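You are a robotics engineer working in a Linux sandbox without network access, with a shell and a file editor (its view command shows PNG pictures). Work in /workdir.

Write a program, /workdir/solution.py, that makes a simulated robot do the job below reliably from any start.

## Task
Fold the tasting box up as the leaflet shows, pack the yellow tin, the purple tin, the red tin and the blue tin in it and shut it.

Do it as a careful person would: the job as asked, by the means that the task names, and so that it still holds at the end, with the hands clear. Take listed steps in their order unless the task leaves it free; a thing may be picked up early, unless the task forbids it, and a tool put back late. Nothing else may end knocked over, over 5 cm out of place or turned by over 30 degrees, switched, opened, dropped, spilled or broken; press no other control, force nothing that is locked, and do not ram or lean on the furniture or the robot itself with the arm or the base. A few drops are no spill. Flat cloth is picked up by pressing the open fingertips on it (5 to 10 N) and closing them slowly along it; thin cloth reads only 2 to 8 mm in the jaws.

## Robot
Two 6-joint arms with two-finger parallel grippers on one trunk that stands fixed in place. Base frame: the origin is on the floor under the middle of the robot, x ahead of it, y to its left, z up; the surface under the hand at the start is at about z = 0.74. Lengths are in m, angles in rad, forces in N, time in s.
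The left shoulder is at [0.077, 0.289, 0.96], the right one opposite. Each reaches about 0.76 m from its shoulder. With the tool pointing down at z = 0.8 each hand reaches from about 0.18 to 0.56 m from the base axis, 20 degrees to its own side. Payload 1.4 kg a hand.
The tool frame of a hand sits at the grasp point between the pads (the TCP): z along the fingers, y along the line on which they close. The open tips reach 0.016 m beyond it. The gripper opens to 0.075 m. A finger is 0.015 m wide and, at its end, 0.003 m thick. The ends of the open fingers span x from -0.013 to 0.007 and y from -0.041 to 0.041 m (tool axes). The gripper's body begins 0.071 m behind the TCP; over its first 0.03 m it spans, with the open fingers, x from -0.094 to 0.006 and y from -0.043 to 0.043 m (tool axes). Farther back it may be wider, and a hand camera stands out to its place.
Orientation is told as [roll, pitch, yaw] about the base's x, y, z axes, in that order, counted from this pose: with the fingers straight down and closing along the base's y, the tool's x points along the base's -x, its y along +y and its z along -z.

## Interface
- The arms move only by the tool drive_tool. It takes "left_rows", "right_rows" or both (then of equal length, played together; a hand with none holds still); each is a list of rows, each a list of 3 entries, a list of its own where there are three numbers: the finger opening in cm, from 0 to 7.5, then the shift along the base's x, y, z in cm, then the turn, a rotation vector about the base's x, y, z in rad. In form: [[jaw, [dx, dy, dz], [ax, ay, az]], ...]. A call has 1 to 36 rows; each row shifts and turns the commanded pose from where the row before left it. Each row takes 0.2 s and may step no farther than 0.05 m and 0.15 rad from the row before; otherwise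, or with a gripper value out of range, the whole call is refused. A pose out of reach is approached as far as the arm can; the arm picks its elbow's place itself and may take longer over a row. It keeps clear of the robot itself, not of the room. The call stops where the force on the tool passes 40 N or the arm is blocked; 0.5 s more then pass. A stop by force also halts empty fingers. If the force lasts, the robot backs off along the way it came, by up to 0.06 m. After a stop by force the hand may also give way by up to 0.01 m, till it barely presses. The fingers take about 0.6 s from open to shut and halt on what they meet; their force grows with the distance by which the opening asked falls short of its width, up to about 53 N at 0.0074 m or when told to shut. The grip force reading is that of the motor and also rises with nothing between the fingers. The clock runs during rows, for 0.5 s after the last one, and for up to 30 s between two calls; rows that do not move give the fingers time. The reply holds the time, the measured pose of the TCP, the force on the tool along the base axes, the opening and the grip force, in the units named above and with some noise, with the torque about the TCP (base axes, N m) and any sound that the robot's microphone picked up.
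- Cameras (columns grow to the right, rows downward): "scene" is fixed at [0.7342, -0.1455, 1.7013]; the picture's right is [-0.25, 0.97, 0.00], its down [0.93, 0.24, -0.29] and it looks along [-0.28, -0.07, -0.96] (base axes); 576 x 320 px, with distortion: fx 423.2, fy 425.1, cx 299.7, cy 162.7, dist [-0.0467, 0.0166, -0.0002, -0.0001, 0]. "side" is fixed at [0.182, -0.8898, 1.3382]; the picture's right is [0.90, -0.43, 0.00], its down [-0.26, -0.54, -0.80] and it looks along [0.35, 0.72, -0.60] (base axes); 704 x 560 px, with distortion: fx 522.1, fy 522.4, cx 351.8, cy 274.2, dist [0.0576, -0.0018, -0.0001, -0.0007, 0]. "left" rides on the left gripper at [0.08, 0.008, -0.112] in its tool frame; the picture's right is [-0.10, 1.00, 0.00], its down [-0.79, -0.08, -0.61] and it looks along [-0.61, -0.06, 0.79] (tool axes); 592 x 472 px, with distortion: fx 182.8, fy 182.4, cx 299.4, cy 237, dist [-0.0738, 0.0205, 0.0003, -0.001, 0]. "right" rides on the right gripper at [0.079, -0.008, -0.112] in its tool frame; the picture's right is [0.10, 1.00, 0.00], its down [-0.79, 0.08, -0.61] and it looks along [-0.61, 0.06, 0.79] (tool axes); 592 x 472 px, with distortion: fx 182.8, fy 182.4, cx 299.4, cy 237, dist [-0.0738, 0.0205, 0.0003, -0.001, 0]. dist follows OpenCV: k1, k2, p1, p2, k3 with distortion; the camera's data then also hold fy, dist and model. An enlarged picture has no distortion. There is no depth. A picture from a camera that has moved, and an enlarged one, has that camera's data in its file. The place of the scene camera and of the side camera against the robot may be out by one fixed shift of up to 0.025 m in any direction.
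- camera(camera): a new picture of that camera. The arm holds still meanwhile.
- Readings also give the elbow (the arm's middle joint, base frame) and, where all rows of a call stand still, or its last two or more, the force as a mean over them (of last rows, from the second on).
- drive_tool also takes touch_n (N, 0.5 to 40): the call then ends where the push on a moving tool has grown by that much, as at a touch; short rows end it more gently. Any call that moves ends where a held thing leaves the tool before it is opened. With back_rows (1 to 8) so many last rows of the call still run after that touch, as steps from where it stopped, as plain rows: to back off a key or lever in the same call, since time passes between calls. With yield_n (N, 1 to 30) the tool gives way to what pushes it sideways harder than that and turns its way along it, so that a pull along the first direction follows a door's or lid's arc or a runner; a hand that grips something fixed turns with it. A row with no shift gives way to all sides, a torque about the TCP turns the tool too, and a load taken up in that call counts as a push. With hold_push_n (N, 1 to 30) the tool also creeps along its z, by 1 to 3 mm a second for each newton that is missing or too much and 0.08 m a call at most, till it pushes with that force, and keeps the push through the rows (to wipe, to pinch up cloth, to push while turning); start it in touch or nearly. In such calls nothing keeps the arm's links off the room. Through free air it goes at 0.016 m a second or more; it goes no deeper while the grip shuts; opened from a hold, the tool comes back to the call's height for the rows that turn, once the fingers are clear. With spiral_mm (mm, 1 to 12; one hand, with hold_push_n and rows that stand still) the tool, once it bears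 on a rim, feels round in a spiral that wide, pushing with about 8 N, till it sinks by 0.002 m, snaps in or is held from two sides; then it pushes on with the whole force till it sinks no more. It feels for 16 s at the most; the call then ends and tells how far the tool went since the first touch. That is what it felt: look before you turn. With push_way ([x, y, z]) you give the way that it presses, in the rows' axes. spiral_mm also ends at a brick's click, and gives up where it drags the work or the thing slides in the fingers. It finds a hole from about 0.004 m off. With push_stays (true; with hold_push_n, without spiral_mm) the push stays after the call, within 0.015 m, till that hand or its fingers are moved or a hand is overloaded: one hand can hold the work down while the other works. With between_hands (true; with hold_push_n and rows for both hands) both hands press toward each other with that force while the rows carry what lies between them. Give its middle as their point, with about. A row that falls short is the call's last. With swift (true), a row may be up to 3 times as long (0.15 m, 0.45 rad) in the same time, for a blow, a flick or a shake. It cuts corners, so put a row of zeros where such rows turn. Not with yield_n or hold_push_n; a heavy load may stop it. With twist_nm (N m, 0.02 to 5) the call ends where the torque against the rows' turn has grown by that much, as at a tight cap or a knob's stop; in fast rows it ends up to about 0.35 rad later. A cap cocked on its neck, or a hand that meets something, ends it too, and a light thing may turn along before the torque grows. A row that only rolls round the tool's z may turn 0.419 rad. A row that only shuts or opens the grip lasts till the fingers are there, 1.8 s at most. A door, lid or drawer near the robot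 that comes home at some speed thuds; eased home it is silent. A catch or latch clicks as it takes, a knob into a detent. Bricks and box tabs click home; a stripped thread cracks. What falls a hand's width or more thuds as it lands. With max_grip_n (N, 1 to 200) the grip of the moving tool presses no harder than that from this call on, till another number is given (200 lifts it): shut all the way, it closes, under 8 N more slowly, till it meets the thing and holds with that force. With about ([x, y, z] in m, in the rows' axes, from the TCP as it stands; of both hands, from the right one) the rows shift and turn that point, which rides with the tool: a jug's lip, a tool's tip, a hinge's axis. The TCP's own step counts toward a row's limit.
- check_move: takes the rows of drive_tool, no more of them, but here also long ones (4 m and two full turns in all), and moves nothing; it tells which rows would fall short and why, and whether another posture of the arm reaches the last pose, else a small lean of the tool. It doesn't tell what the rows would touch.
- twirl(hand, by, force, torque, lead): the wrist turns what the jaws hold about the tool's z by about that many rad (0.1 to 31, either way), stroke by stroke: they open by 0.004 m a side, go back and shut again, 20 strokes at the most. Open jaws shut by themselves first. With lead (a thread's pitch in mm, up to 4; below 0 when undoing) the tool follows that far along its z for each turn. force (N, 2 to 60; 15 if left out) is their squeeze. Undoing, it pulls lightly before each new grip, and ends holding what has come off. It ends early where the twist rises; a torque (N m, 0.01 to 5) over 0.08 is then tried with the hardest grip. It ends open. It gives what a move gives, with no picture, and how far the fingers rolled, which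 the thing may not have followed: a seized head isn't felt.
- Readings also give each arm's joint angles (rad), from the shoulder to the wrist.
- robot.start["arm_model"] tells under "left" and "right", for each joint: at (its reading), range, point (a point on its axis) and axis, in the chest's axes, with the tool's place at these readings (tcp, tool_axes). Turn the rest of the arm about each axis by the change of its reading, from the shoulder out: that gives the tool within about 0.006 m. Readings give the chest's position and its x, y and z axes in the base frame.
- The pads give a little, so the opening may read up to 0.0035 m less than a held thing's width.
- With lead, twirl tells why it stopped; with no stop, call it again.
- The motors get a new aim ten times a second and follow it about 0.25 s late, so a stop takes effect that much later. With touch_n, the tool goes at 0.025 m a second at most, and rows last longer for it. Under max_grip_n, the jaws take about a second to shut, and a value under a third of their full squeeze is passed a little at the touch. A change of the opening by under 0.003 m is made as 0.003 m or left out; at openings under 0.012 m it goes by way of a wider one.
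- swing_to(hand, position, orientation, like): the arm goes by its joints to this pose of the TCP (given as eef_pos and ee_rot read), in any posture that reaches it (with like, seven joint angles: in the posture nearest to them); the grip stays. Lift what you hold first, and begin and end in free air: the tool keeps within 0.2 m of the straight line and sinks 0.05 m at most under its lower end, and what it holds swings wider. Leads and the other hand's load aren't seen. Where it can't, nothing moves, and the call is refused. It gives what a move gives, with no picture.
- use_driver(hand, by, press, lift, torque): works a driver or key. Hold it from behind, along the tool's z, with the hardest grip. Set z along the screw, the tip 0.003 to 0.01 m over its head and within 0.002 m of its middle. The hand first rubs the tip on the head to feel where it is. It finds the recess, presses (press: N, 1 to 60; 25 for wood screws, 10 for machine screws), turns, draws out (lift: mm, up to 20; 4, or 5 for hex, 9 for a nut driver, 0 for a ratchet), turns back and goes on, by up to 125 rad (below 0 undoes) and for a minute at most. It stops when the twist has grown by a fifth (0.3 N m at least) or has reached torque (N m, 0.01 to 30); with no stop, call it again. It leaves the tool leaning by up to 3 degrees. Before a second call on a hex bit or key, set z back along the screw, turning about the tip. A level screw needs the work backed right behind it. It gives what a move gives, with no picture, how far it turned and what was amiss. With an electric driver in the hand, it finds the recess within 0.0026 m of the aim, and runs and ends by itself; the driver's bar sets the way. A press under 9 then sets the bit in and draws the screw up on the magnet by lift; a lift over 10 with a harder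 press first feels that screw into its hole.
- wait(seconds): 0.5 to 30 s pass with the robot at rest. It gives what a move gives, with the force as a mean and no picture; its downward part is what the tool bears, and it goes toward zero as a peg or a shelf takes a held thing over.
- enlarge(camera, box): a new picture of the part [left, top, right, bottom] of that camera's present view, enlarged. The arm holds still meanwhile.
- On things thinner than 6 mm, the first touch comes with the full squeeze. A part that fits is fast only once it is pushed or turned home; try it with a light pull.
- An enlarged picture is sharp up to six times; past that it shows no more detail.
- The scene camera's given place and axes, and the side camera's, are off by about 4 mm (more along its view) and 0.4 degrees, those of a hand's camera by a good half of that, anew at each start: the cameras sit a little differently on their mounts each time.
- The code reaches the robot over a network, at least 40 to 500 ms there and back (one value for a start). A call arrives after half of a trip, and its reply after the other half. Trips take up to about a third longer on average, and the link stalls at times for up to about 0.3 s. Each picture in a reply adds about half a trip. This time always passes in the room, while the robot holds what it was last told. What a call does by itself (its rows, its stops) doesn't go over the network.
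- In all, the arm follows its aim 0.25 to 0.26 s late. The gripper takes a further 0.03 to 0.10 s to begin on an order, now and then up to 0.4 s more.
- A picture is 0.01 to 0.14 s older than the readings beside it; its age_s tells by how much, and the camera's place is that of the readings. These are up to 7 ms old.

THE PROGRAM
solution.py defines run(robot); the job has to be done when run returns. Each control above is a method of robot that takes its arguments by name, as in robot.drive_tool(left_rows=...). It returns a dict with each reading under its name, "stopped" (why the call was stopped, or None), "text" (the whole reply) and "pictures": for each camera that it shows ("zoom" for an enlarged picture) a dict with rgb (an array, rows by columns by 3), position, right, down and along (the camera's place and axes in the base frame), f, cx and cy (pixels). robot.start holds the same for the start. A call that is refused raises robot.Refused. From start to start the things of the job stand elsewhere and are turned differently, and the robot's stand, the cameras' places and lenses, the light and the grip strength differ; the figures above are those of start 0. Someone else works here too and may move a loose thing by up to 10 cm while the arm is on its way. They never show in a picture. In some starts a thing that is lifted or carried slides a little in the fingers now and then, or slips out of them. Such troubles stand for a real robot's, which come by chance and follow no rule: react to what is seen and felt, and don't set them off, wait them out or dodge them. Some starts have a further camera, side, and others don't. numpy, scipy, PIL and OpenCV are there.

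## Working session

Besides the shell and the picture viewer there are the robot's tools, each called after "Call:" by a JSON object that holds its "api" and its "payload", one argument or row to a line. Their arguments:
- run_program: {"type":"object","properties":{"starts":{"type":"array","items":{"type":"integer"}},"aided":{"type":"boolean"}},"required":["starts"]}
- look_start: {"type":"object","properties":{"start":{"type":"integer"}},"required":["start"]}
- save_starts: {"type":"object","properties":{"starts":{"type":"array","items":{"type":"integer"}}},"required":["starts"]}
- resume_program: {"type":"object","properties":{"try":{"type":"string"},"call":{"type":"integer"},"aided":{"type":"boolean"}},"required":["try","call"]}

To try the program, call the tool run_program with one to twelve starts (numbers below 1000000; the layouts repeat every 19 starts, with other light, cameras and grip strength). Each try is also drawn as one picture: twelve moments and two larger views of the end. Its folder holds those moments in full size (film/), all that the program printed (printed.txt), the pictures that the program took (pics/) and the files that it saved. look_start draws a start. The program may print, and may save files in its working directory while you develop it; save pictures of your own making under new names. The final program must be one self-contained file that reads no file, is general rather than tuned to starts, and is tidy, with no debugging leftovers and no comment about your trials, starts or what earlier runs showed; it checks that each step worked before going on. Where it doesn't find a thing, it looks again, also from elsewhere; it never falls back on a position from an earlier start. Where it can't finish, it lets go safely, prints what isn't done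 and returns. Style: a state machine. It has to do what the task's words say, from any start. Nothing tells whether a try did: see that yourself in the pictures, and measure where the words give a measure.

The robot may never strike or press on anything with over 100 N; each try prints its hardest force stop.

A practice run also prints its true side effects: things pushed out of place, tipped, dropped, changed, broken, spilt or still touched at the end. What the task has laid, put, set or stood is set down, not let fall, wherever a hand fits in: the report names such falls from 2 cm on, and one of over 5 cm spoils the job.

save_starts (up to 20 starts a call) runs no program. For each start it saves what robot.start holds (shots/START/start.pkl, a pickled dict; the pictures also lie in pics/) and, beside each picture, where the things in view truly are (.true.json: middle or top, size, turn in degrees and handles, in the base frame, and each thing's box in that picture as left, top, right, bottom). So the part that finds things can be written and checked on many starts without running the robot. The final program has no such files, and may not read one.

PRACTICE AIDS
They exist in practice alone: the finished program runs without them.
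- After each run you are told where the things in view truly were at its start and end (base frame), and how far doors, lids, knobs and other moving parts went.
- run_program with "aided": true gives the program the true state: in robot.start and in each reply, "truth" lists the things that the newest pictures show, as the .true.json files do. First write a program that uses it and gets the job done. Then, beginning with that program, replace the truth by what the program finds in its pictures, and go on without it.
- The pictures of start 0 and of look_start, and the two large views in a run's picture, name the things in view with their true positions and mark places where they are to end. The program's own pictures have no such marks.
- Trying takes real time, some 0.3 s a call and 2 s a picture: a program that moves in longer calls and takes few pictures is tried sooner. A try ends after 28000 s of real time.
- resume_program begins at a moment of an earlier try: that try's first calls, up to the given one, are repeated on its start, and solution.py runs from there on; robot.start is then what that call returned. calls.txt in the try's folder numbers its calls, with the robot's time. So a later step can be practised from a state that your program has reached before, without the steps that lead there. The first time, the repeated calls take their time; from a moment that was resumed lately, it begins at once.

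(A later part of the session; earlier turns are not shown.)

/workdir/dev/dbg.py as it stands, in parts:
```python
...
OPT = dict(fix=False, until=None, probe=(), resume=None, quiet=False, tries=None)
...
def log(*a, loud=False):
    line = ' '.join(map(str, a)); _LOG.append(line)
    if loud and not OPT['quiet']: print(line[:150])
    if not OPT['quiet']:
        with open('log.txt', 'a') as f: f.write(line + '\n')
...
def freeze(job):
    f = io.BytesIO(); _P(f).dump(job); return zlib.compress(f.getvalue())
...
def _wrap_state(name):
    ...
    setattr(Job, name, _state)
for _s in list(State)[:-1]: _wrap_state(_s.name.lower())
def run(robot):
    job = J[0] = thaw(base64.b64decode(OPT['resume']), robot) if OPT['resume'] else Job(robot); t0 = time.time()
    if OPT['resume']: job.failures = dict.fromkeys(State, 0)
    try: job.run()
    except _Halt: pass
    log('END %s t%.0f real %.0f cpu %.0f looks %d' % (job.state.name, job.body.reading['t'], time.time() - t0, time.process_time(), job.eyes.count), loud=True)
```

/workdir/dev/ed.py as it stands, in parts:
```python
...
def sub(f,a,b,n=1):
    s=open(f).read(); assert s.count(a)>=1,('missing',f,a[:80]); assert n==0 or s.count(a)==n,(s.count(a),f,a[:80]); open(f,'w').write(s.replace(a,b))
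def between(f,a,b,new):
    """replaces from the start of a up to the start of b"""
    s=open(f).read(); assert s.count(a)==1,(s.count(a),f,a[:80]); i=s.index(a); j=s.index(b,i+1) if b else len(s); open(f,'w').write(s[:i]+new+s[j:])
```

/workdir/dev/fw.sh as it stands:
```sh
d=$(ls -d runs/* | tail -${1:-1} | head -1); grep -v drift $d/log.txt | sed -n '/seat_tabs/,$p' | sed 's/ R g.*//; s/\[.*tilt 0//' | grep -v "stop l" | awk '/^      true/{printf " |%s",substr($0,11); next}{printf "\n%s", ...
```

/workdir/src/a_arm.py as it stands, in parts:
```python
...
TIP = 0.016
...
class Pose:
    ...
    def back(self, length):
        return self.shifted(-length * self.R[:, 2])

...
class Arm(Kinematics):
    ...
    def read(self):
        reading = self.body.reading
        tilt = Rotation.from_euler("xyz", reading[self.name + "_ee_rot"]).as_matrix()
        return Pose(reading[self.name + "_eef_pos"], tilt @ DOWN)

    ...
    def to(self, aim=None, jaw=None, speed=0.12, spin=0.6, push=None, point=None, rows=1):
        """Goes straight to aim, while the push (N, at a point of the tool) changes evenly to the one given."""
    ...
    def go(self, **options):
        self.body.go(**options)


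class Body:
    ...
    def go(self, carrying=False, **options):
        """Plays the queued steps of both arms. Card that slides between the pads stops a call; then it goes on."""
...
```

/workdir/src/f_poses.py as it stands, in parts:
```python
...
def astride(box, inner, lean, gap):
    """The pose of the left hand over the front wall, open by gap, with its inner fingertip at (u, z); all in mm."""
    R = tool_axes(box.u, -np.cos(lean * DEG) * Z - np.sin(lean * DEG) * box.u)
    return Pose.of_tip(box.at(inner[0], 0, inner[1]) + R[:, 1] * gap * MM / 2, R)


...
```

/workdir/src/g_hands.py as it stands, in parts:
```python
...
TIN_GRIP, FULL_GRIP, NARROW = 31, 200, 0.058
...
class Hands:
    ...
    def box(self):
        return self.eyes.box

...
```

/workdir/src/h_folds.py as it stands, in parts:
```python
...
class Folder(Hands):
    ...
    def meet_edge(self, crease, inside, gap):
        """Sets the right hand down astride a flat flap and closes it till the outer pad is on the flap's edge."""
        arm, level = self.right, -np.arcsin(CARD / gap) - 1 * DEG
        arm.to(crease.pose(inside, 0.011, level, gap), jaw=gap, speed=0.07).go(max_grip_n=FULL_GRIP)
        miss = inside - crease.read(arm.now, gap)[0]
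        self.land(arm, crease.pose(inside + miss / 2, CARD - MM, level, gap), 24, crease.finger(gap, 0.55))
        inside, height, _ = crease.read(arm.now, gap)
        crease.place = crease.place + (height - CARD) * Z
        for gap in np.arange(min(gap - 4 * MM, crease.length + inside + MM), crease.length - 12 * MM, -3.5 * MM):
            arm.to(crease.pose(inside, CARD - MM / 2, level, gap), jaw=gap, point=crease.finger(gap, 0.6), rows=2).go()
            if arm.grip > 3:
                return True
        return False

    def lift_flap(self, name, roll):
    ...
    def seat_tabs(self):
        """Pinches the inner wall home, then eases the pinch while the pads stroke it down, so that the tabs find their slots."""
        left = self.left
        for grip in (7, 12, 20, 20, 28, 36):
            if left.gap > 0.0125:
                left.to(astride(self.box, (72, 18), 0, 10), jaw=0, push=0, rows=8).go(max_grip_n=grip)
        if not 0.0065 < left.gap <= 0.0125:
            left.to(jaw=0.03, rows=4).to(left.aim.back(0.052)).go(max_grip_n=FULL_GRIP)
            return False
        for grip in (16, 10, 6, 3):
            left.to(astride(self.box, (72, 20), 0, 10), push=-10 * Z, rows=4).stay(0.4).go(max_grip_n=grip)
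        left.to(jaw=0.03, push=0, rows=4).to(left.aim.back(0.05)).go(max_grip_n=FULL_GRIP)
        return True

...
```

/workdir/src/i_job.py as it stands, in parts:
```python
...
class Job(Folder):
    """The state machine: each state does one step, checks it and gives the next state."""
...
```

```bash
cd /workdir && ls runs | tail -12; sh dev/fw.sh 1 30; for s in 7 0 11 4 13 18; do echo "--- $s"; grep -E "roll_front|press_wall|heard" runs/055_start$s/log.txt | sed 's/ R g.*//' | cut -c1-100 | head -16 | tail -13; done
```

```text
053_start11
053_start7
054_start11
055_start0
055_start11
055_start13
055_start18
055_start4
055_start7
056_start0
057_start0
058_start0

 412 seat_tabs L g18.7/6 at 72,-1,20 P 0,0,0 F -2,-1,1 off -5,-1,2 |  iw=82.7 fw=88.8 wt=82.9 tab u 61.96 z 3.57 
 415 seat_tabs L g17.4/9 at 73,-1,20 P 0,0,0 F -1,-1,0 off -4,-1,2 |  iw=86.5 fw=88.8 wt=80.5 tab u 63.21 z 3.54 
 418 seat_tabs L g14.5/15 at 74,-1,20 P 0,0,0 F -2,-3,0 off -3,-1, |  iw=99.1 fw=89.5 wt=72.6 tab u 67.50 z 3.45 
 421 seat_tabs L g8.6/26 at 75,0,20 P 0,0,0 F -0,0,2 off -2,0,2 |  iw=110.3 fw=90.0 wt=69.8 tab u 75.02 z 3.12 
 424 seat_tabs L g8.6/26 at 75,0,20 P 0,0,-10 F 0,-1,10 off -2,0,- |  iw=110.2 fw=90.0 wt=69.9 tab u 75.02 z 3.11 
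 427 seat_tabs L g8.6/26 at 75,0,20 P 0,0,-10 F -0,0,10 off -2,0,- |  iw=110.2 fw=90.0 wt=69.9 tab u 75.02 z 3.11 
 429 seat_tabs L g8.6/27 at 75,0,20 P 0,0,-10 F 0,-0,10 off -2,0,- |  iw=110.1 fw=90.0 wt=69.9 tab u 74.93 z 3.11 
 432 seat_tabs L g8.6/27 at 75,0,20 P 0,0,-10 F -0,-1,10 off -2,0, |  iw=110.1 fw=90.0 wt=70.0 tab u 75.01 z 3.09 
 435 seat_tabs L g29.6/0 at 78,0,65 P 0,0,0 F -1,-1,-0 off 1,0,-5 |  wt=69.6 iw=108.6 fw=89.8 tab u 73.35 z 3.19 
 438 press_wall_top L g0.0/41 at 75,-2,62 P 0,0,0 F 0,1,0 off 0,-2 |  wt=69.6 iw=108.6 fw=89.8 tab u 73.35 z 3.19 
 440 land<press_wall_top L g0.0/40 at 76,-2,56 P 0,0,-4 F -0,0,4 o |  wt=69.6 iw=108.5 fw=89.8 tab u 73.26 z 3.20 
 444 press_wall_top L g0.0/41 at 76,-1,55 P 0,0,-23 F -0,-1,23 off |  wt=69.8 iw=108.2 fw=89.8 tab u 73.16 z 3.18 
 446 press_wall_top L g0.0/41 at 78,1,67 P 0,0,0 F -0,-0,-2 off 3, |  wt=69.7 iw=108.2 fw=89.7 tab u 73.08 z 3.21 
 449 press_wall_top L g0.0/41 at 75,38,61 P 0,0,0 F 0,-0,1 off 0,- |  wt=69.7 iw=108.2 fw=89.7 tab u 73.08 z 3.21 
 451 land<press_wall_top L g0.0/41 at 75,37,57 P 0,0,-4 F -1,-2,6  |  wt=69.7 iw=108.1 fw=89.7 tab u 72.99 z 3.21 
 455 press_wall_top L g0.0/40 at 74,38,56 P 0,0,-23 F -0,-1,23 off |  wt=70.0 iw=107.7 fw=89.7 tab u 72.89 z 3.18 
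 458 press_wall_top L g0.0/41 at 78,41,70 P 0,0,0 F -1,-0,-1 off 3 |  wt=69.8 iw=107.8 fw=89.7 tab u 72.81 z 3.21 
 460 press_wall_top L g0.0/41 at 74,-42,63 P 0,0,0 F 1,-1,0 off -1 |  wt=69.8 iw=107.7 fw=89.7 tab u 72.72 z 3.21 
 462 land<press_wall_top L g0.0/41 at 75,-42,57 P 0,0,-4 F 4,5,4 o |  wt=69.8 iw=107.7 fw=89.7 tab u 72.72 z 3.21 
 466 press_wall_top L g0.0/40 at 74,-41,56 P 0,0,-23 F -1,-0,23 of |  wt=70.1 iw=107.3 fw=89.7 tab u 72.62 z 3.18 
 469 press_wall_top L g0.0/41 at 75,-37,67 P 0,0,0 F 1,1,-3 off 0, |  wt=69.9 iw=107.4 fw=89.7 tab u 72.54 z 3.21 
 472 lift_off<front_wall
TROUBLE front_wall t472 ['front_wall']: the tabs did not click hom
 474 let_go
 477 rest<let_go
 478 rest<let_go
 481 let_go L g12.0/0 at 76,-59,129 P 0,0,0 F 4,6,-2 off -1,-0,2
 485 rest<let_go L g74.8/0 at 365,119,165 P 0,0,0 F -0,-2,-0 off -
  look32 s q0.91 0.354 -0.080 85 err -10 -5 -0 fw=51~1/? wt=52~5/5

--- 7
 410 roll_front L g35.9/2 at 66,2,21 P 0,0,-6 F -0,-0,3 off -4,2,-2
 412 roll_front L g26.2/2 at 71,2,20 P 0,0,-3 F -0,-0,2 off -1,2,1
 416 roll_front L g19.7/2 at 73,3,20 P 0,0,0 F 4,5,1 off 1,3,2
 420 roll_front L g15.4/8 at 75,2,22 P 0,0,2 F 4,4,1 off 1,2,4
 422 roll_front L g14.9/5 at 77,1,22 P 0,0,0 F -1,-1,2 off -0,1,4
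 424 roll_front L g13.8/10 at 77,1,23 P 0,0,0 F 2,-0,2 off -0,1,5
 426 roll_front L g8.9/18 at 79,1,22 P 0,0,0 F 1,-1,2 off 2,1,4
 429 roll_front L g30.0/0 at 77,-0,65 P 0,0,0 F 0,-0,-1 off 0,-0,-5
 431 press_wall_top L g0.0/42 at 75,-3,62 P 0,0,0 F -1,-1,-0 off 0,-3,2
   * t432 heard: click, click
 432 land<press_wall_top L g0.0/42 at 75,-3,55 P 0,0,-4 F -1,-2,5 off 0,-3,1
 436 press_wall_top L g0.0/41 at 74,-2,53 P 0,0,-23 F -0,0,21 off -1,-2,-1
 437 press_wall_top L g0.0/42 at 77,0,67 P 0,0,0 F -1,-2,-1 off 2,0,-7
--- 0
 424 roll_front L g35.7/0 at 66,0,17 P 0,0,-6 F -1,1,3 off -4,0,-6
 428 roll_front L g26.0/2 at 70,0,16 P 0,0,-3 F 2,5,2 off -2,0,-3
 430 roll_front L g22.5/13 at 71,1,16 P 0,0,0 F 1,1,-0 off -2,1,-2
 432 roll_front L g18.5/14 at 72,2,16 P 0,0,2 F 2,2,-2 off -2,2,-2
 434 roll_front L g18.5/6 at 73,-0,16 P 0,0,0 F -2,-1,1 off -4,-0,-2
 437 roll_front L g18.1/8 at 74,0,16 P 0,0,0 F 1,2,-0 off -3,0,-2
 439 roll_front L g8.8/22 at 77,-1,17 P 0,0,0 F -4,-6,-1 off -0,-1,-1
 442 roll_front L g29.8/0 at 78,1,64 P 0,0,0 F 2,3,-0 off 1,1,-6
 445 press_wall_top L g0.0/41 at 75,-2,63 P 0,0,0 F 0,0,0 off 0,-2,3
 446 land<press_wall_top L g0.0/41 at 78,-2,57 P 0,0,-4 F 3,4,5 off 3,-2,3
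 450 press_wall_top L g0.0/41 at 76,-0,56 P 0,0,-23 F -0,-1,23 off 1,-0,2
 452 press_wall_top L g0.0/40 at 78,3,67 P 0,0,0 F 0,-1,-2 off 3,3,-7
 454 press_wall_top L g0.0/41 at 78,39,59 P 0,0,0 F -1,-2,-0 off 3,-1,-1
--- 11
 409 roll_front L g35.9/1 at 66,-1,18 P 0,0,-6 F 1,1,3 off -4,-1,-5
 411 roll_front L g26.2/2 at 70,-2,17 P 0,0,-3 F -1,-1,1 off -2,-2,-2
 413 roll_front L g22.0/11 at 71,-0,17 P 0,0,0 F 0,0,0 off -1,-0,-1
 416 roll_front L g15.6/8 at 74,-1,18 P 0,0,2 F -2,-2,-3 off -1,-1,-0
 419 roll_front L g15.4/7 at 75,-2,18 P 0,0,0 F -2,-3,1 off -2,-2,-0
 422 roll_front L g13.9/8 at 76,-1,18 P 0,0,0 F 1,1,0 off -1,-1,-0
 424 roll_front L g8.8/35 at 77,-1,18 P 0,0,0 F -1,-1,-0 off 0,-1,-0
 427 roll_front L g29.7/0 at 78,-1,66 P 0,0,0 F 0,0,-1 off 1,-1,-4
 429 press_wall_top L g0.0/41 at 75,-2,65 P 0,0,0 F -2,-4,-0 off -0,-2,5
   * t431 heard: click, click
 431 land<press_wall_top L g0.0/41 at 76,-2,58 P 0,0,-4 F 3,4,5 off 1,-2,4
 434 press_wall_top L g0.0/41 at 75,-0,56 P 0,0,-23 F 1,1,22 off 0,-0,2
 436 press_wall_top L g0.0/41 at 77,1,69 P 0,0,0 F 0,1,-2 off 2,1,-5
--- 4
 509 roll_front L g35.9/1 at 64,-2,20 P 0,0,-6 F -0,-1,4 off -6,-2,-3
 511 roll_front L g26.1/2 at 69,-2,19 P 0,0,-3 F 1,1,3 off -3,-2,-0
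 513 roll_front L g22.6/14 at 70,-1,19 P 0,0,0 F 2,2,-0 off -3,-1,1
 515 roll_front L g18.9/16 at 70,-2,19 P 0,0,2 F 0,-2,-3 off -4,-2,1
 517 roll_front L g18.6/5 at 72,-2,19 P 0,0,0 F 0,-1,-0 off -5,-2,1
 520 roll_front L g18.1/9 at 72,-2,19 P 0,0,0 F 1,1,0 off -5,-2,1
 522 roll_front L g10.7/12 at 75,-2,19 P 0,0,0 F -2,-4,0 off -2,-2,1
 525 roll_front L g30.0/0 at 76,-2,66 P 0,0,0 F 0,1,0 off -1,-2,-4
 527 press_wall_top L g0.0/44 at 73,-3,63 P 0,0,0 F 4,2,-0 off -2,-3,3
 529 land<press_wall_top L g0.0/44 at 73,-3,60 P 0,0,-4 F -1,-3,7 off -2,-3,6
 532 press_wall_top L g0.0/44 at 75,-2,61 P 0,0,-23 F -1,0,24 off -0,-2,7
 534 press_wall_top L g0.0/44 at 75,0,67 P 0,0,0 F 1,1,-1 off 0,0,-7
 536 press_wall_top L g0.0/44 at 73,36,63 P 0,0,0 F 0,-1,-1 off -2,-4,3
--- 13
 327 roll_front L g35.6/0 at 67,0,16 P 0,0,-6 F 1,1,2 off -3,0,-7
 329 roll_front L g26.0/2 at 70,-0,14 P 0,0,-3 F 0,0,1 off -2,-0,-5
 332 roll_front L g20.8/1 at 72,-0,16 P 0,0,0 F -2,0,-1 off -0,-0,-2
 334 roll_front L g16.8/2 at 75,-1,19 P 0,0,2 F 2,4,-2 off 0,-1,1
 336 roll_front L g13.6/5 at 75,-1,19 P 0,0,0 F -2,-3,1 off -2,-1,1
 339 roll_front L g9.2/10 at 78,-1,19 P 0,0,0 F 3,5,1 off 1,-1,1
 341 roll_front L g8.8/21 at 76,-1,19 P 0,0,0 F -2,-1,1 off -1,-1,1
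 343 roll_front L g30.0/0 at 78,0,65 P 0,0,0 F 1,2,-1 off 1,0,-5
 345 press_wall_top L g0.0/42 at 75,-3,64 P 0,0,0 F -1,-0,0 off -0,-3,4
 346 land<press_wall_top L g0.0/42 at 75,-2,58 P 0,0,-4 F -2,-1,4 off 0,-2,4
 350 press_wall_top L g0.0/42 at 76,-0,57 P 0,0,-23 F -0,-2,24 off 1,-0,3
 351 press_wall_top L g0.0/42 at 78,2,67 P 0,0,0 F 1,1,-1 off 3,2,-7
 353 press_wall_top L g0.0/43 at 77,38,61 P 0,0,0 F -2,-3,0 off 2,-2,1
--- 18
 360 roll_front L g35.8/1 at 65,1,20 P 0,0,-6 F 1,1,3 off -5,1,-3
 362 roll_front L g26.0/1 at 69,0,20 P 0,0,-3 F -2,-1,3 off -3,0,1
 365 roll_front L g21.0/2 at 71,1,20 P 0,0,0 F 2,2,0 off -1,1,2
 368 roll_front L g17.4/2 at 73,0,22 P 0,0,2 F 3,4,0 off -1,0,4
 370 roll_front L g13.2/6 at 74,1,22 P 0,0,0 F 3,5,1 off -3,1,4
 372 roll_front L g10.0/8 at 75,-1,22 P 0,0,0 F 0,-1,2 off -2,-1,4
 375 roll_front L g8.8/17 at 76,-1,22 P 0,0,0 F -1,-2,2 off -1,-1,4
 377 roll_front L g29.8/0 at 77,-1,67 P 0,0,0 F 0,0,-1 off -0,-1,-3
 379 press_wall_top L g0.0/46 at 75,-2,64 P 0,0,0 F 1,-0,1 off -0,-2,4
 380 land<press_wall_top L g0.0/46 at 76,-2,56 P 0,0,-4 F 2,2,4 off 1,-2,2
 383 press_wall_top L g0.0/46 at 75,-2,55 P 0,0,-23 F -1,-1,23 off 0,-2,1
 385 press_wall_top L g0.0/46 at 77,1,68 P 0,0,0 F 3,2,-1 off 2,1,-6
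 386 press_wall_top L g0.0/45 at 74,39,63 P 0,0,0 F 3,4,0 off -1,-1,3
```

```bash
cd /workdir && cat dev/b.py; tail -3 runs/058_start0/calls.txt; ls runs/058_start0 | head -30; grep -n "click" runs/05[0-8]*/log.txt | head -20
```

```text
#!/usr/bin/env python3
# b.py [final] [fix=True] [until=state] [probe=a,b] [tries=n] [resume=RUN:state[_k]] [with=file]
import sys,glob,re,base64,os
os.chdir('/workdir')
src=''.join(open(f).read() for f in sorted(glob.glob('src/*.py'))); A=dict((a.split('=')+[''])[:2] for a in sys.argv[1:])
if 'final' in A:
    open('solution.py','w').write(''.join(l for l in src.splitlines(True) if '# DEV' not in l)); sys.exit()
if 'with' in A: src+=open(A.pop('with')).read()
src+=open('dev/dbg.py').read(); opt={}
for k,v in A.items():
    if k=='resume':
        run,name=v.split(':'); d=glob.glob(f'runs/{run}*')[0]; name,n=(name[:-2],int(name[-1])) if name[-1].isdigit() else (name,0)
        opt[k]=base64.b64encode(open(f'{d}/save_{name}_{n}.bin','rb').read())
        t=[float(m) for m in re.findall(r'== %s t([\d.]+)'%name,open(d+'/log.txt').read())][n]; print(d,t)
        for l in open(d+'/calls.txt'):
            m=re.findall(r'\d+\.\d+',l)
            if m and -0.3<float(m[0])-t<4: print(l[:70].rstrip())
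    else: opt[k]=v.split(',') if k in('probe','want') else v if k=='until' else eval(v)
open('solution.py','w').write(src+'OPT.update(%r)\n'%opt)
210 485.1 s camera
211 486.0 s camera
212 486.6 s camera
calls.txt
film
film.png
log.txt
look029.pkl
look030.pkl
look031.pkl
look032.pkl
look033.pkl
look034.pkl
pics
printed.txt
save_front_wall_0.bin
solution.py
runs/055_start0/log.txt:197:TROUBLE front_wall t472 ['front_wall']: the tabs did not click home
runs/055_start0/log.txt:245:TROUBLE front_wall t575 ['front_wall']: the tabs did not click home
runs/055_start0/log.txt:282:TROUBLE front_wall t658 ['front_wall']: the tabs did not click home
runs/055_start11/log.txt:176:   * t431 heard: click, click
runs/055_start13/log.txt:181:TROUBLE front_wall t370 ['front_wall']: the tabs did not click home
runs/055_start13/log.txt:208:TROUBLE front_wall t422 ['front_wall']: the tabs did not click home
runs/055_start13/log.txt:235:TROUBLE front_wall t472 ['front_wall']: the tabs did not click home
runs/055_start18/log.txt:201:TROUBLE front_wall t403 ['front_wall']: the tabs did not click home
runs/055_start18/log.txt:227:TROUBLE front_wall t451 ['front_wall']: the tabs did not click home
runs/055_start18/log.txt:262:TROUBLE front_wall t513 ['front_wall']: the tabs did not click home
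runs/055_start4/log.txt:234:TROUBLE front_wall t555 ['front_wall']: the tabs did not click home
runs/055_start4/log.txt:269:TROUBLE front_wall t630 ['front_wall']: the tabs did not click home
runs/055_start7/log.txt:199:   * t432 heard: click, click
runs/057_start0/log.txt:58:   * t428 heard: click, click
runs/058_start0/log.txt:93:TROUBLE front_wall t472 ['front_wall']: the tabs did not click home
```

```bash
cd /workdir && python3 - <<'E'
exec(open('/workdir/dev/ed.py').read())
f='dev/dbg.py'
sub(f,'''for _s in list(State)[:-1]: _wrap_state(_s.name.lower())
def run(robot):
''','''for _s in list(State)[:-1]: _wrap_state(_s.name.lower())
def _mark(name):
    f = getattr(Job, name); n = [0]
    def _marked(self, *a, **k):
        if not any(arm.steps for arm in self.body.arms):
            open('save_%s_%d.bin' % (name, n[0]), 'wb').write(freeze(self)); n[0] += 1; log('== %s t%.1f' % (name, self.body.reading['t']))
        return f(self, *a, **k)
    setattr(Job, name, _marked)
def run(robot):
    for name in () if OPT['quiet'] else ('seat_tabs', 'roll_front', 'raise_lid', 'fold_wing', 'fold_tuck', 'raise_back', 'bring_lid_over', 'tuck_in'): _mark(name)
''')
sub(f,'''    try: job.run()
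''','''    try: globals().get('experiment', Job.run)(job)
''')
between(H,'''        for grip in (16, 10, 6, 3):''','''        return True

    def press_wall_top''','''        hold, pose = right.push, astride(self.box, (73, 13), -6, 22)
        left.to(pose, jaw=0.022, point=np.array([0, -0.011, TIP]), rows=4).go(max_grip_n=FULL_GRIP)
        for outward in (6, 10, 14, 18, 22, 16, 10, 5, 0):
            left.to(push=outward * (self.box.u - 0.4 * Z), rows=6)
            right.to(push=hold - 0.6 * outward * self.box.u, rows=6).go()
        left.to(astride(self.box, (66, 20), 0, 26)).to(left.aim.back(0.05)).go()
''')
sub(H,'''find their slots."""
        left = self.left
''','''find their slots."""
        left, right = self.body.arms
''')
E
cat dev/ed.py; sed -n '/def seat_tabs/,/def press_wall_top/p' src/h_folds.py; dev/b.py fix=True tries=0 until=pack resume=055_start0:front_wall probe=seat_tabs,press_wall_top want=fw,wt,iw
```

```text
import os
os.chdir('/workdir')
A,B,D,E,F,G,H,I=['src/'+f for f in 'a_arm.py b_model.py d_see.py e_room.py f_poses.py g_hands.py h_folds.py i_job.py'.split()]
def sub(f,a,b,n=1):
    s=open(f).read(); assert s.count(a)>=1,('missing',f,a[:80]); assert n==0 or s.count(a)==n,(s.count(a),f,a[:80]); open(f,'w').write(s.replace(a,b))
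def between(f,a,b,new):
    """replaces from the start of a up to the start of b"""
    s=open(f).read(); assert s.count(a)==1,(s.count(a),f,a[:80]); i=s.index(a); j=s.index(b,i+1) if b else len(s); open(f,'w').write(s[:i]+new+s[j:])
    def seat_tabs(self):
        """Pinches the inner wall home, then eases the pinch while the pads stroke it down, so that the tabs find their slots."""
        left, right = self.body.arms
        for grip in (7, 12, 20, 20, 28, 36):
            if left.gap > 0.0125:
                left.to(astride(self.box, (72, 18), 0, 10), jaw=0, push=0, rows=8).go(max_grip_n=grip)
        if not 0.0065 < left.gap <= 0.0125:
            left.to(jaw=0.03, rows=4).to(left.aim.back(0.052)).go(max_grip_n=FULL_GRIP)
            return False
        hold, pose = right.push, astride(self.box, (73, 13), -6, 22)
        left.to(pose, jaw=0.022, point=np.array([0, -0.011, TIP]), rows=4).go(max_grip_n=FULL_GRIP)
        for outward in (6, 10, 14, 18, 22, 16, 10, 5, 0):
            left.to(push=outward * (self.box.u - 0.4 * Z), rows=6)
            right.to(push=hold - 0.6 * outward * self.box.u, rows=6).go()
        left.to(astride(self.box, (66, 20), 0, 26)).to(left.aim.back(0.05)).go()
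        return True

    def press_wall_top(self, along):
runs/055_start0 345.5
135 345.5 s drive_tool
136 348.2 s drive_tool
```

Call:
{"api": "resume_program", "payload": {
  "try": "055_start0",
  "call": 135,
  "aided": true
}}

```text
start 0: the program ran to its end; ended at 503 s after 86 calls; force stops 0; side effects: none; picture: runs/059_start0/film.png
truly, at the start (base frame, m): tasting box middle [0.345, -0.209, 0.741], turned 164.0 degrees; tin middle [0.377, 0.12, 0.756], turned 32.0 degrees; tasting box inside top [0.344, -0.211, 0.743], turned 164.0 degrees; tin middle [0.649, 0.095, 0.756], turned -152.0 degrees; tin middle [0.29, 0.169, 0.756], turned -21.0 degrees; tin middle [0.554, -0.001, 0.756], turned -179.0 degrees; tasting box front wall middle [0.375, -0.107, 0.741], turned to -0.0 degrees (shut 90.0, open 0.0); tasting box right front ear middle [0.273, -0.076, 0.741], turned to -0.0 degrees (shut 90.0, open 0.0); tasting box right side middle [0.243, -0.179, 0.741], turned to -0.0 degrees (shut 90.0, open 0.0); tasting box wall top middle [0.383, -0.079, 0.741], turned to -0.0 degrees (shut 90.0, open 0.0); tasting box inner wall middle [0.391, -0.053, 0.741], turned to -0.0 degrees (shut 90.0, open 0.0); tasting box left front ear middle [0.477, -0.136, 0.741], turned to -0.0 degrees (shut 90.0, open 0.0); tasting box left side middle [0.447, -0.239, 0.741], turned to -0.0 degrees (shut 90.0, open 0.0); tasting box right back ear middle [0.213, -0.281, 0.741], turned to 0.0 degrees (shut 90.0, open 0.0); tasting box back wall middle [0.315, -0.311, 0.741], turned to -0.0 degrees (shut 90.0, open 0.0); tasting box left back ear middle [0.417, -0.341, 0.741], turned to 0.0 degrees (shut 90.0, open 0.0)
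truly, at the end (base frame, m): tasting box middle [0.365, -0.088, 0.742], turned 174.0 degrees; tin middle [0.515, 0.133, 0.756], turned 41.0 degrees; tasting box inside top [0.364, -0.09, 0.743], turned 174.0 degrees; tin middle [0.649, 0.095, 0.756], turned -152.0 degrees; tin middle [0.29, 0.169, 0.756], turned -21.0 degrees; tin middle [0.554, -0.001, 0.756], turned -179.0 degrees; tasting box right back ear middle [0.303, -0.164, 0.766], turned to 84.1 degrees (shut 90.0, open 0.0); tasting box wall top middle [0.372, -0.01, 0.792], turned to 87.8 degrees (shut 90.0, open 0.0); tasting box left back ear middle [0.411, -0.174, 0.767], turned to 84.1 degrees (shut 90.0, open 0.0); tasting box right side middle [0.283, -0.08, 0.767], turned to 90.0 degrees (shut 90.0, open 0.0); tasting box back wall middle [0.354, -0.195, 0.742], turned to 0.0 degrees (shut 90.0, open 0.0); tasting box front wall middle [0.372, -0.007, 0.767], turned to 89.4 degrees (shut 90.0, open 0.0); tasting box inner wall middle [0.372, -0.014, 0.767], turned to 91.4 degrees (shut 90.0, open 0.0); tasting box right front ear middle [0.32, -0.005, 0.767], turned to 89.6 degrees (shut 90.0, open 0.0); tasting box left side middle [0.446, -0.096, 0.767], turned to 89.1 degrees (shut 90.0, open 0.0); tasting box lid middle [0.344, -0.296, 0.742], turned to -0.0 degrees (shut 90.0, open 0.0)
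truly, parts that move: tasting box front wall turns from 90 (shut) to 0 (open) degrees: -0 at the start, -0.9 to 90 on the way, 89.4 at the end; tasting box right front ear turns from 90 (shut) to 0 (open) degrees: -0 at the start, -0 to 89.6 on the way, 89.6 at the end; tasting box right side turns from 90 (shut) to 0 (open) degrees: -0 at the start, -0 to 90 on the way, 90 at the end; tasting box wall top turns from 90 (shut) to 0 (open) degrees: -0 at the start, -1.3 to 96 on the way, 87.8 at the end; tasting box inner wall turns from 90 (shut) to 0 (open) degrees: -0 at the start, -0 to 109.6 on the way, 91.4 at the end; tasting box left front ear turns from 90 (shut) to 0 (open) degrees: -0 at the start, -0 to 97.1 on the way, 89.6 at the end; tasting box left side turns from 90 (shut) to 0 (open) degrees: -0 at the start, -0 to 89.9 on the way, 89.1 at the end; tasting box right back ear turns from 90 (shut) to 0 (open) degrees: 0 at the start, 0 to 84.6 on the way, 84.1 at the end
END PACK t502 real 188 cpu 3 looks 34
```

```bash
cd /workdir && sh dev/fw.sh 1 24
```

```text
== seat_tabs t447.9
 450 seat_tabs L g18.9/5 at 73,-0,16 P 0,0,0 F -2,-3,-0 off -4,-0, |  iw=86.8 fw=88.7 wt=80.3 tab u 63.30 z 3.57 
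 454 seat_tabs L g17.8/8 at 74,-0,17 P 0,0,0 F 0,-0,-1 off -3,-0,- |  iw=89.3 fw=88.8 wt=78.7 tab u 64.11 z 3.55 
 457 seat_tabs L g8.8/20 at 77,1,17 P 0,0,0 F 2,1,-1 off -0,1,-1 |  iw=109.6 fw=90.0 wt=70.5 tab u 74.99 z 3.04 
 459 seat_tabs L g21.8/0 at 82,-1,17 P 0,0,0 F 3,4,0 off -2,-1,2 |  fw=89.8 iw=108.6 wt=69.6 tab u 73.35 z 3.19 
 462 seat_tabs L g22.5/3 at 83,-2,16 P 6,-0,-2 F -8,-3,2 off -1,-2 |  fw=89.8 iw=108.6 wt=69.6 tab u 73.35 z 3.19 
 464 seat_tabs L g22.7/4 at 83,-2,15 P 10,-0,-4 F -7,3,4 off -1,-2 |  fw=89.8 iw=108.8 wt=69.6 tab u 73.53 z 3.19 
 467 seat_tabs L g23.1/7 at 84,-3,15 P 14,-0,-6 F -17,-4,5 off 0,- |  fw=89.8 iw=105.5 wt=74.8 tab u 75.01 z 2.56 
 470 seat_tabs L g23.5/8 at 83,-3,14 P 18,-0,-7 F -16,0,6 off -1,- |  fw=89.7 iw=103.6 wt=76.7 tab u 74.96 z 2.35 
 472 seat_tabs L g23.7/10 at 85,-2,12 P 22,-0,-9 F -22,2,6 off 1,- |  fw=89.7 iw=101.5 wt=79.0 tab u 75.07 z 2.07 
   * t475 heard: click, click
 475 seat_tabs L g23.3/8 at 84,-3,14 P 16,-0,-6 F -14,2,6 off -0,- |  fw=89.6 iw=100.2 wt=80.2 tab u 74.96 z 1.94 
 478 seat_tabs L g22.7/5 at 84,-3,14 P 10,-0,-4 F -14,-3,4 off 0,- |  fw=89.6 iw=100.2 wt=80.2 tab u 74.96 z 1.94 
 480 seat_tabs L g22.3/2 at 85,-2,15 P 5,-0,-2 F -3,0,1 off 1,-2,1 |  fw=89.6 iw=100.2 wt=80.2 tab u 74.96 z 1.94 
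 483 seat_tabs L g21.8/0 at 83,-2,14 P 0,0,0 F -1,-3,-0 off -1,-2, |  fw=89.5 iw=99.0 wt=80.0 tab u 73.72 z 1.99 
 485 seat_tabs L g21.8/0 at 80,2,65 P 0,0,0 F 1,2,-1 off 1,2,-5 |  wt=80.0 iw=99.0 fw=89.5 tab u 73.72 z 1.99 
 488 press_wall_top L g0.0/41 at 76,-1,64 P 0,0,0 F -2,-2,1 off 1, |  wt=80.0 iw=99.0 fw=89.5 tab u 73.72 z 1.99 
 490 land<press_wall_top L g0.0/41 at 76,-1,56 P 0,0,-4 F 0,0,5 of |  wt=80.1 iw=98.9 fw=89.5 tab u 73.72 z 1.98 
 494 press_wall_top L g0.0/41 at 76,0,55 P 0,0,-23 F -1,-0,21 off  |  wt=87.3 iw=91.9 fw=89.6 tab u 73.80 z 1.09 
 497 press_wall_top L g0.0/41 at 77,2,68 P 0,0,0 F 1,0,-1 off 2,2, |  wt=87.8 iw=91.4 fw=89.4 tab u 73.79 z 1.05 
 500 lift_off<front_wall
 502 hover<front_wall L g74.8/0 at 130,2,115 P 0,0,0 F -2,-5,-0 of
  look34 l q0.90 0.356 -0.090 84 err -9 -2 -0 

 358 meet_edge R g69.1/4 at 156,12,-1 P 0,0,-24 F 1,-1,24 off 3,2,1
   * t366 stopped in row 29 (right hand): the held thing left the tool; the commanded pose is now the measured one
     stop r cmd-read [-40.023 -79.242 -94.237] [-0.339  0.106 -0.012] F [-0.7  0.4  2.3] gap 0.043 0.1
 369 lift_flap R g41.6/0 at 144,17,11 P 0,0,-24 F 2,3,28 off -1,7,-7
 372 lift_flap R g74.5/0 at 144,11,46 P 0,0,0 F 2,-2,-1 off -11,1,-11
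 374 lift_flap R g74.5/0 at 143,11,60 P 0,0,0 F -4,3,0 off -9,1,-8
  look30 r q0.81 0.358 -0.071 85 err -7 1 -0 iw=5~2/4
```

```bash
cd /workdir && sed -n '1,/== seat_tabs/p' runs/059_start0/log.txt | grep -v drift | cut -c1-150 | head -48; for s in 7 0 11 4 13 18; do echo "--- $s"; sed -n '/== front_wall/,/hold_down/p' runs/055_start$s/log.txt | grep -E "look|stopped|lift_flap.*0,0,-24" | cut -c1-110 | head -9; done
```

```text
== front_wall t345.5 cpu 0
 348 rest<front_wall L g74.5/0 at 365,114,165 P 0,0,0 F 0,-2,-1 off -0,0,1
 352 lift_flap R g75.0/0 at 152,10,70 P 0,0,0 F -5,3,1 off 0,-0,1
  look29 r q0.96 0.355 -0.070 85 err -10 -1 -1 
 355 meet_edge R g75.0/0 at 153,11,11 P 0,0,0 F -2,1,-0 off -2,1,2
 357 land<meet_edge R g74.5/0 at 156,11,-0 P 0,0,-24 F 0,-1,24 off 0,1,-0
 358 meet_edge R g69.1/4 at 156,12,-1 P 0,0,-24 F 1,-1,24 off 3,2,1
   * t366 stopped in row 29 (right hand): the held thing left the tool; the commanded pose is now the measured one
     stop r cmd-read [-40.023 -79.242 -94.237] [-0.339  0.106 -0.012] F [-0.7  0.4  2.3] gap 0.043 0.1
 369 lift_flap R g41.6/0 at 144,17,11 P 0,0,-24 F 2,3,28 off -1,7,-7
 372 lift_flap R g74.5/0 at 144,11,46 P 0,0,0 F 2,-2,-1 off -11,1,-11
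 374 lift_flap R g74.5/0 at 143,11,60 P 0,0,0 F -4,3,0 off -9,1,-8
  look30 r q0.81 0.358 -0.071 85 err -7 1 -0 iw=5~2/4
 376 meet_edge R g74.5/0 at 147,12,6 P 0,0,0 F -5,4,0 off -8,2,-2
 379 land<meet_edge R g73.9/0 at 151,12,4 P 0,0,-24 F -5,1,27 off -8,2,4
 380 meet_edge R g70.6/0 at 148,14,2 P 0,0,-24 F -1,-0,25 off -1,4,-2
 382 meet_edge R g67.2/0 at 150,17,1 P 0,0,-24 F -1,-1,26 off 2,7,-3
 383 meet_edge R g63.8/0 at 151,16,2 P 0,0,-24 F -2,1,24 off 5,6,-3
 384 meet_edge R g60.7/0 at 152,16,1 P 0,0,-24 F -1,0,23 off 8,6,-4
 386 meet_edge R g56.5/0 at 153,16,0 P 0,0,-24 F 2,-1,24 off 10,6,-5
 387 meet_edge R g53.1/0 at 155,16,0 P 0,0,-24 F 1,2,24 off 14,6,-5
 388 meet_edge R g50.4/0 at 155,17,-0 P 0,0,-24 F 2,-0,23 off 16,7,-6
 389 meet_edge R g46.6/1 at 156,17,-1 P 0,0,-24 F 2,0,24 off 18,7,-6
 391 meet_edge R g42.8/1 at 156,17,-1 P 0,0,-24 F 3,0,23 off 21,7,-6
 393 lift_flap R g74.8/0 at 148,10,51 P 0,0,0 F 4,-3,0 off -7,0,-11
 394 lift_flap R g74.8/0 at 143,12,56 P 0,0,0 F 7,-4,0 off -8,2,-12
  look31 r q0.89 0.355 -0.081 84 err -10 -2 -1 iw=4~2/3
 397 meet_edge R g74.8/1 at 149,11,4 P 0,0,0 F 5,-3,-1 off -6,1,-5
 399 land<meet_edge R g74.1/0 at 150,12,-0 P 0,0,-24 F -1,-1,26 off -8,2,-0
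 400 meet_edge R g70.8/0 at 149,14,-2 P 0,0,-24 F -2,-0,25 off 1,4,-3
 402 meet_edge R g67.6/0 at 150,15,-3 P 0,0,-24 F -2,1,25 off 4,5,-3
 403 meet_edge R g65.1/8 at 150,14,-3 P 0,0,-24 F 2,-1,25 off 6,4,-4
 413 lift_flap R g44.5/12 at 150,17,13 P 0,0,-24 F 6,3,22 off 10,7,-5
 416 lift_flap R g74.5/0 at 144,11,49 P 0,0,0 F -5,4,-1 off -11,1,-9
 417 lift_flap R g74.5/0 at 141,11,54 P 0,0,0 F -2,1,-2 off -10,1,-14
  look32 r q0.93 0.356 -0.088 84 err -8 1 -0 iw=20~2/18
 421 hold_down R g0.0/36 at -41,16,83 P 0,0,0 F 2,-3,-0 off -11,1,-10
 423 hold_down R g0.0/36 at -41,14,5 P 0,0,0 F -1,2,2 off -11,-1,-7
 426 land<hold_down R g0.0/36 at -40,17,-4 P 0,0,-25 F 1,2,28 off -10,2,-7
 428 roll_front L g0.0/41 at 191,1,61 P 0,0,0 F 1,2,0 off 1,1,1 R g0.0/36 at -41,17,-2 P 0,0,-25 F 2,1,27 off -7,1,-5
  look33 l q0.93 0.354 -0.092 84 err -10 -3 -0 
 431 roll_front L g0.0/41 at 200,-1,15 P 0,0,0 F -0,1,-0 off -0,-1,3
 433 land<roll_front L g0.0/41 at 200,1,1 P 0,0,-2 F 0,2,3 off 2,1,-0
 442 roll_front L g35.7/1 at 66,0,17 P 0,0,-6 F -0,1,3 off -4,0,-6
 444 roll_front L g26.0/1 at 70,-0,16 P 0,0,-3 F 1,2,0 off -2,-0,-3
 446 roll_front L g22.5/11 at 71,1,16 P 0,0,0 F 2,1,-1 off -2,1,-2
 448 roll_front L g18.9/14 at 72,1,17 P 0,0,2 F 2,-0,-2 off -2,1,-1
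== seat_tabs t447.9
--- 7
  look32 r q0.96 0.366 -0.083 84 err -6 3 0 
 383 lift_flap R g44.0/10 at 156,12,16 P 0,0,-24 F 7,0,20 off 14,2,-2
  look33 r q0.82 0.365 -0.086 84 err -6 3 -0 iw=16~2/15
--- 0
  look29 r q0.97 0.356 -0.070 85 err -9 -1 -1 
   * t367 stopped in row 29 (right hand): the held thing left the tool; the commanded pose is now the measured
 370 lift_flap R g42.0/0 at 149,19,12 P 0,0,-24 F 4,2,25 off 5,9,-5
  look30 r q0.86 0.356 -0.079 84 err -8 1 -1 iw=6~2/4
 395 lift_flap R g44.3/10 at 149,18,16 P 0,0,-24 F 6,3,24 off 10,8,-4
  look31 r q0.96 0.354 -0.087 84 err -9 1 -0 iw=21~2/18
  look36 l q0.86 0.363 -0.073 84 err -5 -5 -1 iw=81~4/107 lfe=84~1/90
--- 11
  look28 r q0.95 0.359 -0.083 88 err -1 -1 -1 
 379 lift_flap R g44.2/9 at 157,12,18 P 0,0,-24 F 6,1,22 off 11,2,-0
  look29 r q0.96 0.359 -0.083 88 err -1 -1 -1 iw=16~2/14
--- 4
  look38 r q0.93 0.359 -0.074 88 err 3 -8 -1 
 478 lift_flap R g43.9/9 at 149,7,18 P 0,0,-24 F 7,-1,19 off 7,-3,-3
  look39 r q0.85 0.360 -0.086 88 err -1 -7 -1 iw=18~2/15
  look44 l q0.89 0.365 -0.068 87 err 6 -6 -2 iw=98~4/107 lfe=83~1/90
--- 13
  look27 r q0.88 0.361 -0.086 87 err 3 -1 -0 
 302 lift_flap R g44.0/10 at 154,8,17 P 0,0,-24 F 5,1,22 off 11,-2,-2
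  look28 r q0.98 0.361 -0.089 87 err 4 -1 -0 iw=14~2/12
--- 18
  look31 r q0.99 0.363 -0.084 87 err -1 8 2 
 335 lift_flap R g43.6/13 at 155,8,17 P 0,0,-24 F 7,0,20 off 12,-2,-3
  look32 r q0.95 0.363 -0.089 87 err -1 8 2 iw=17~2/15
  look41 l q0.82 0.370 -0.100 85 err 8 17 0 fw=44~1/36 lfe=89~1/84
```

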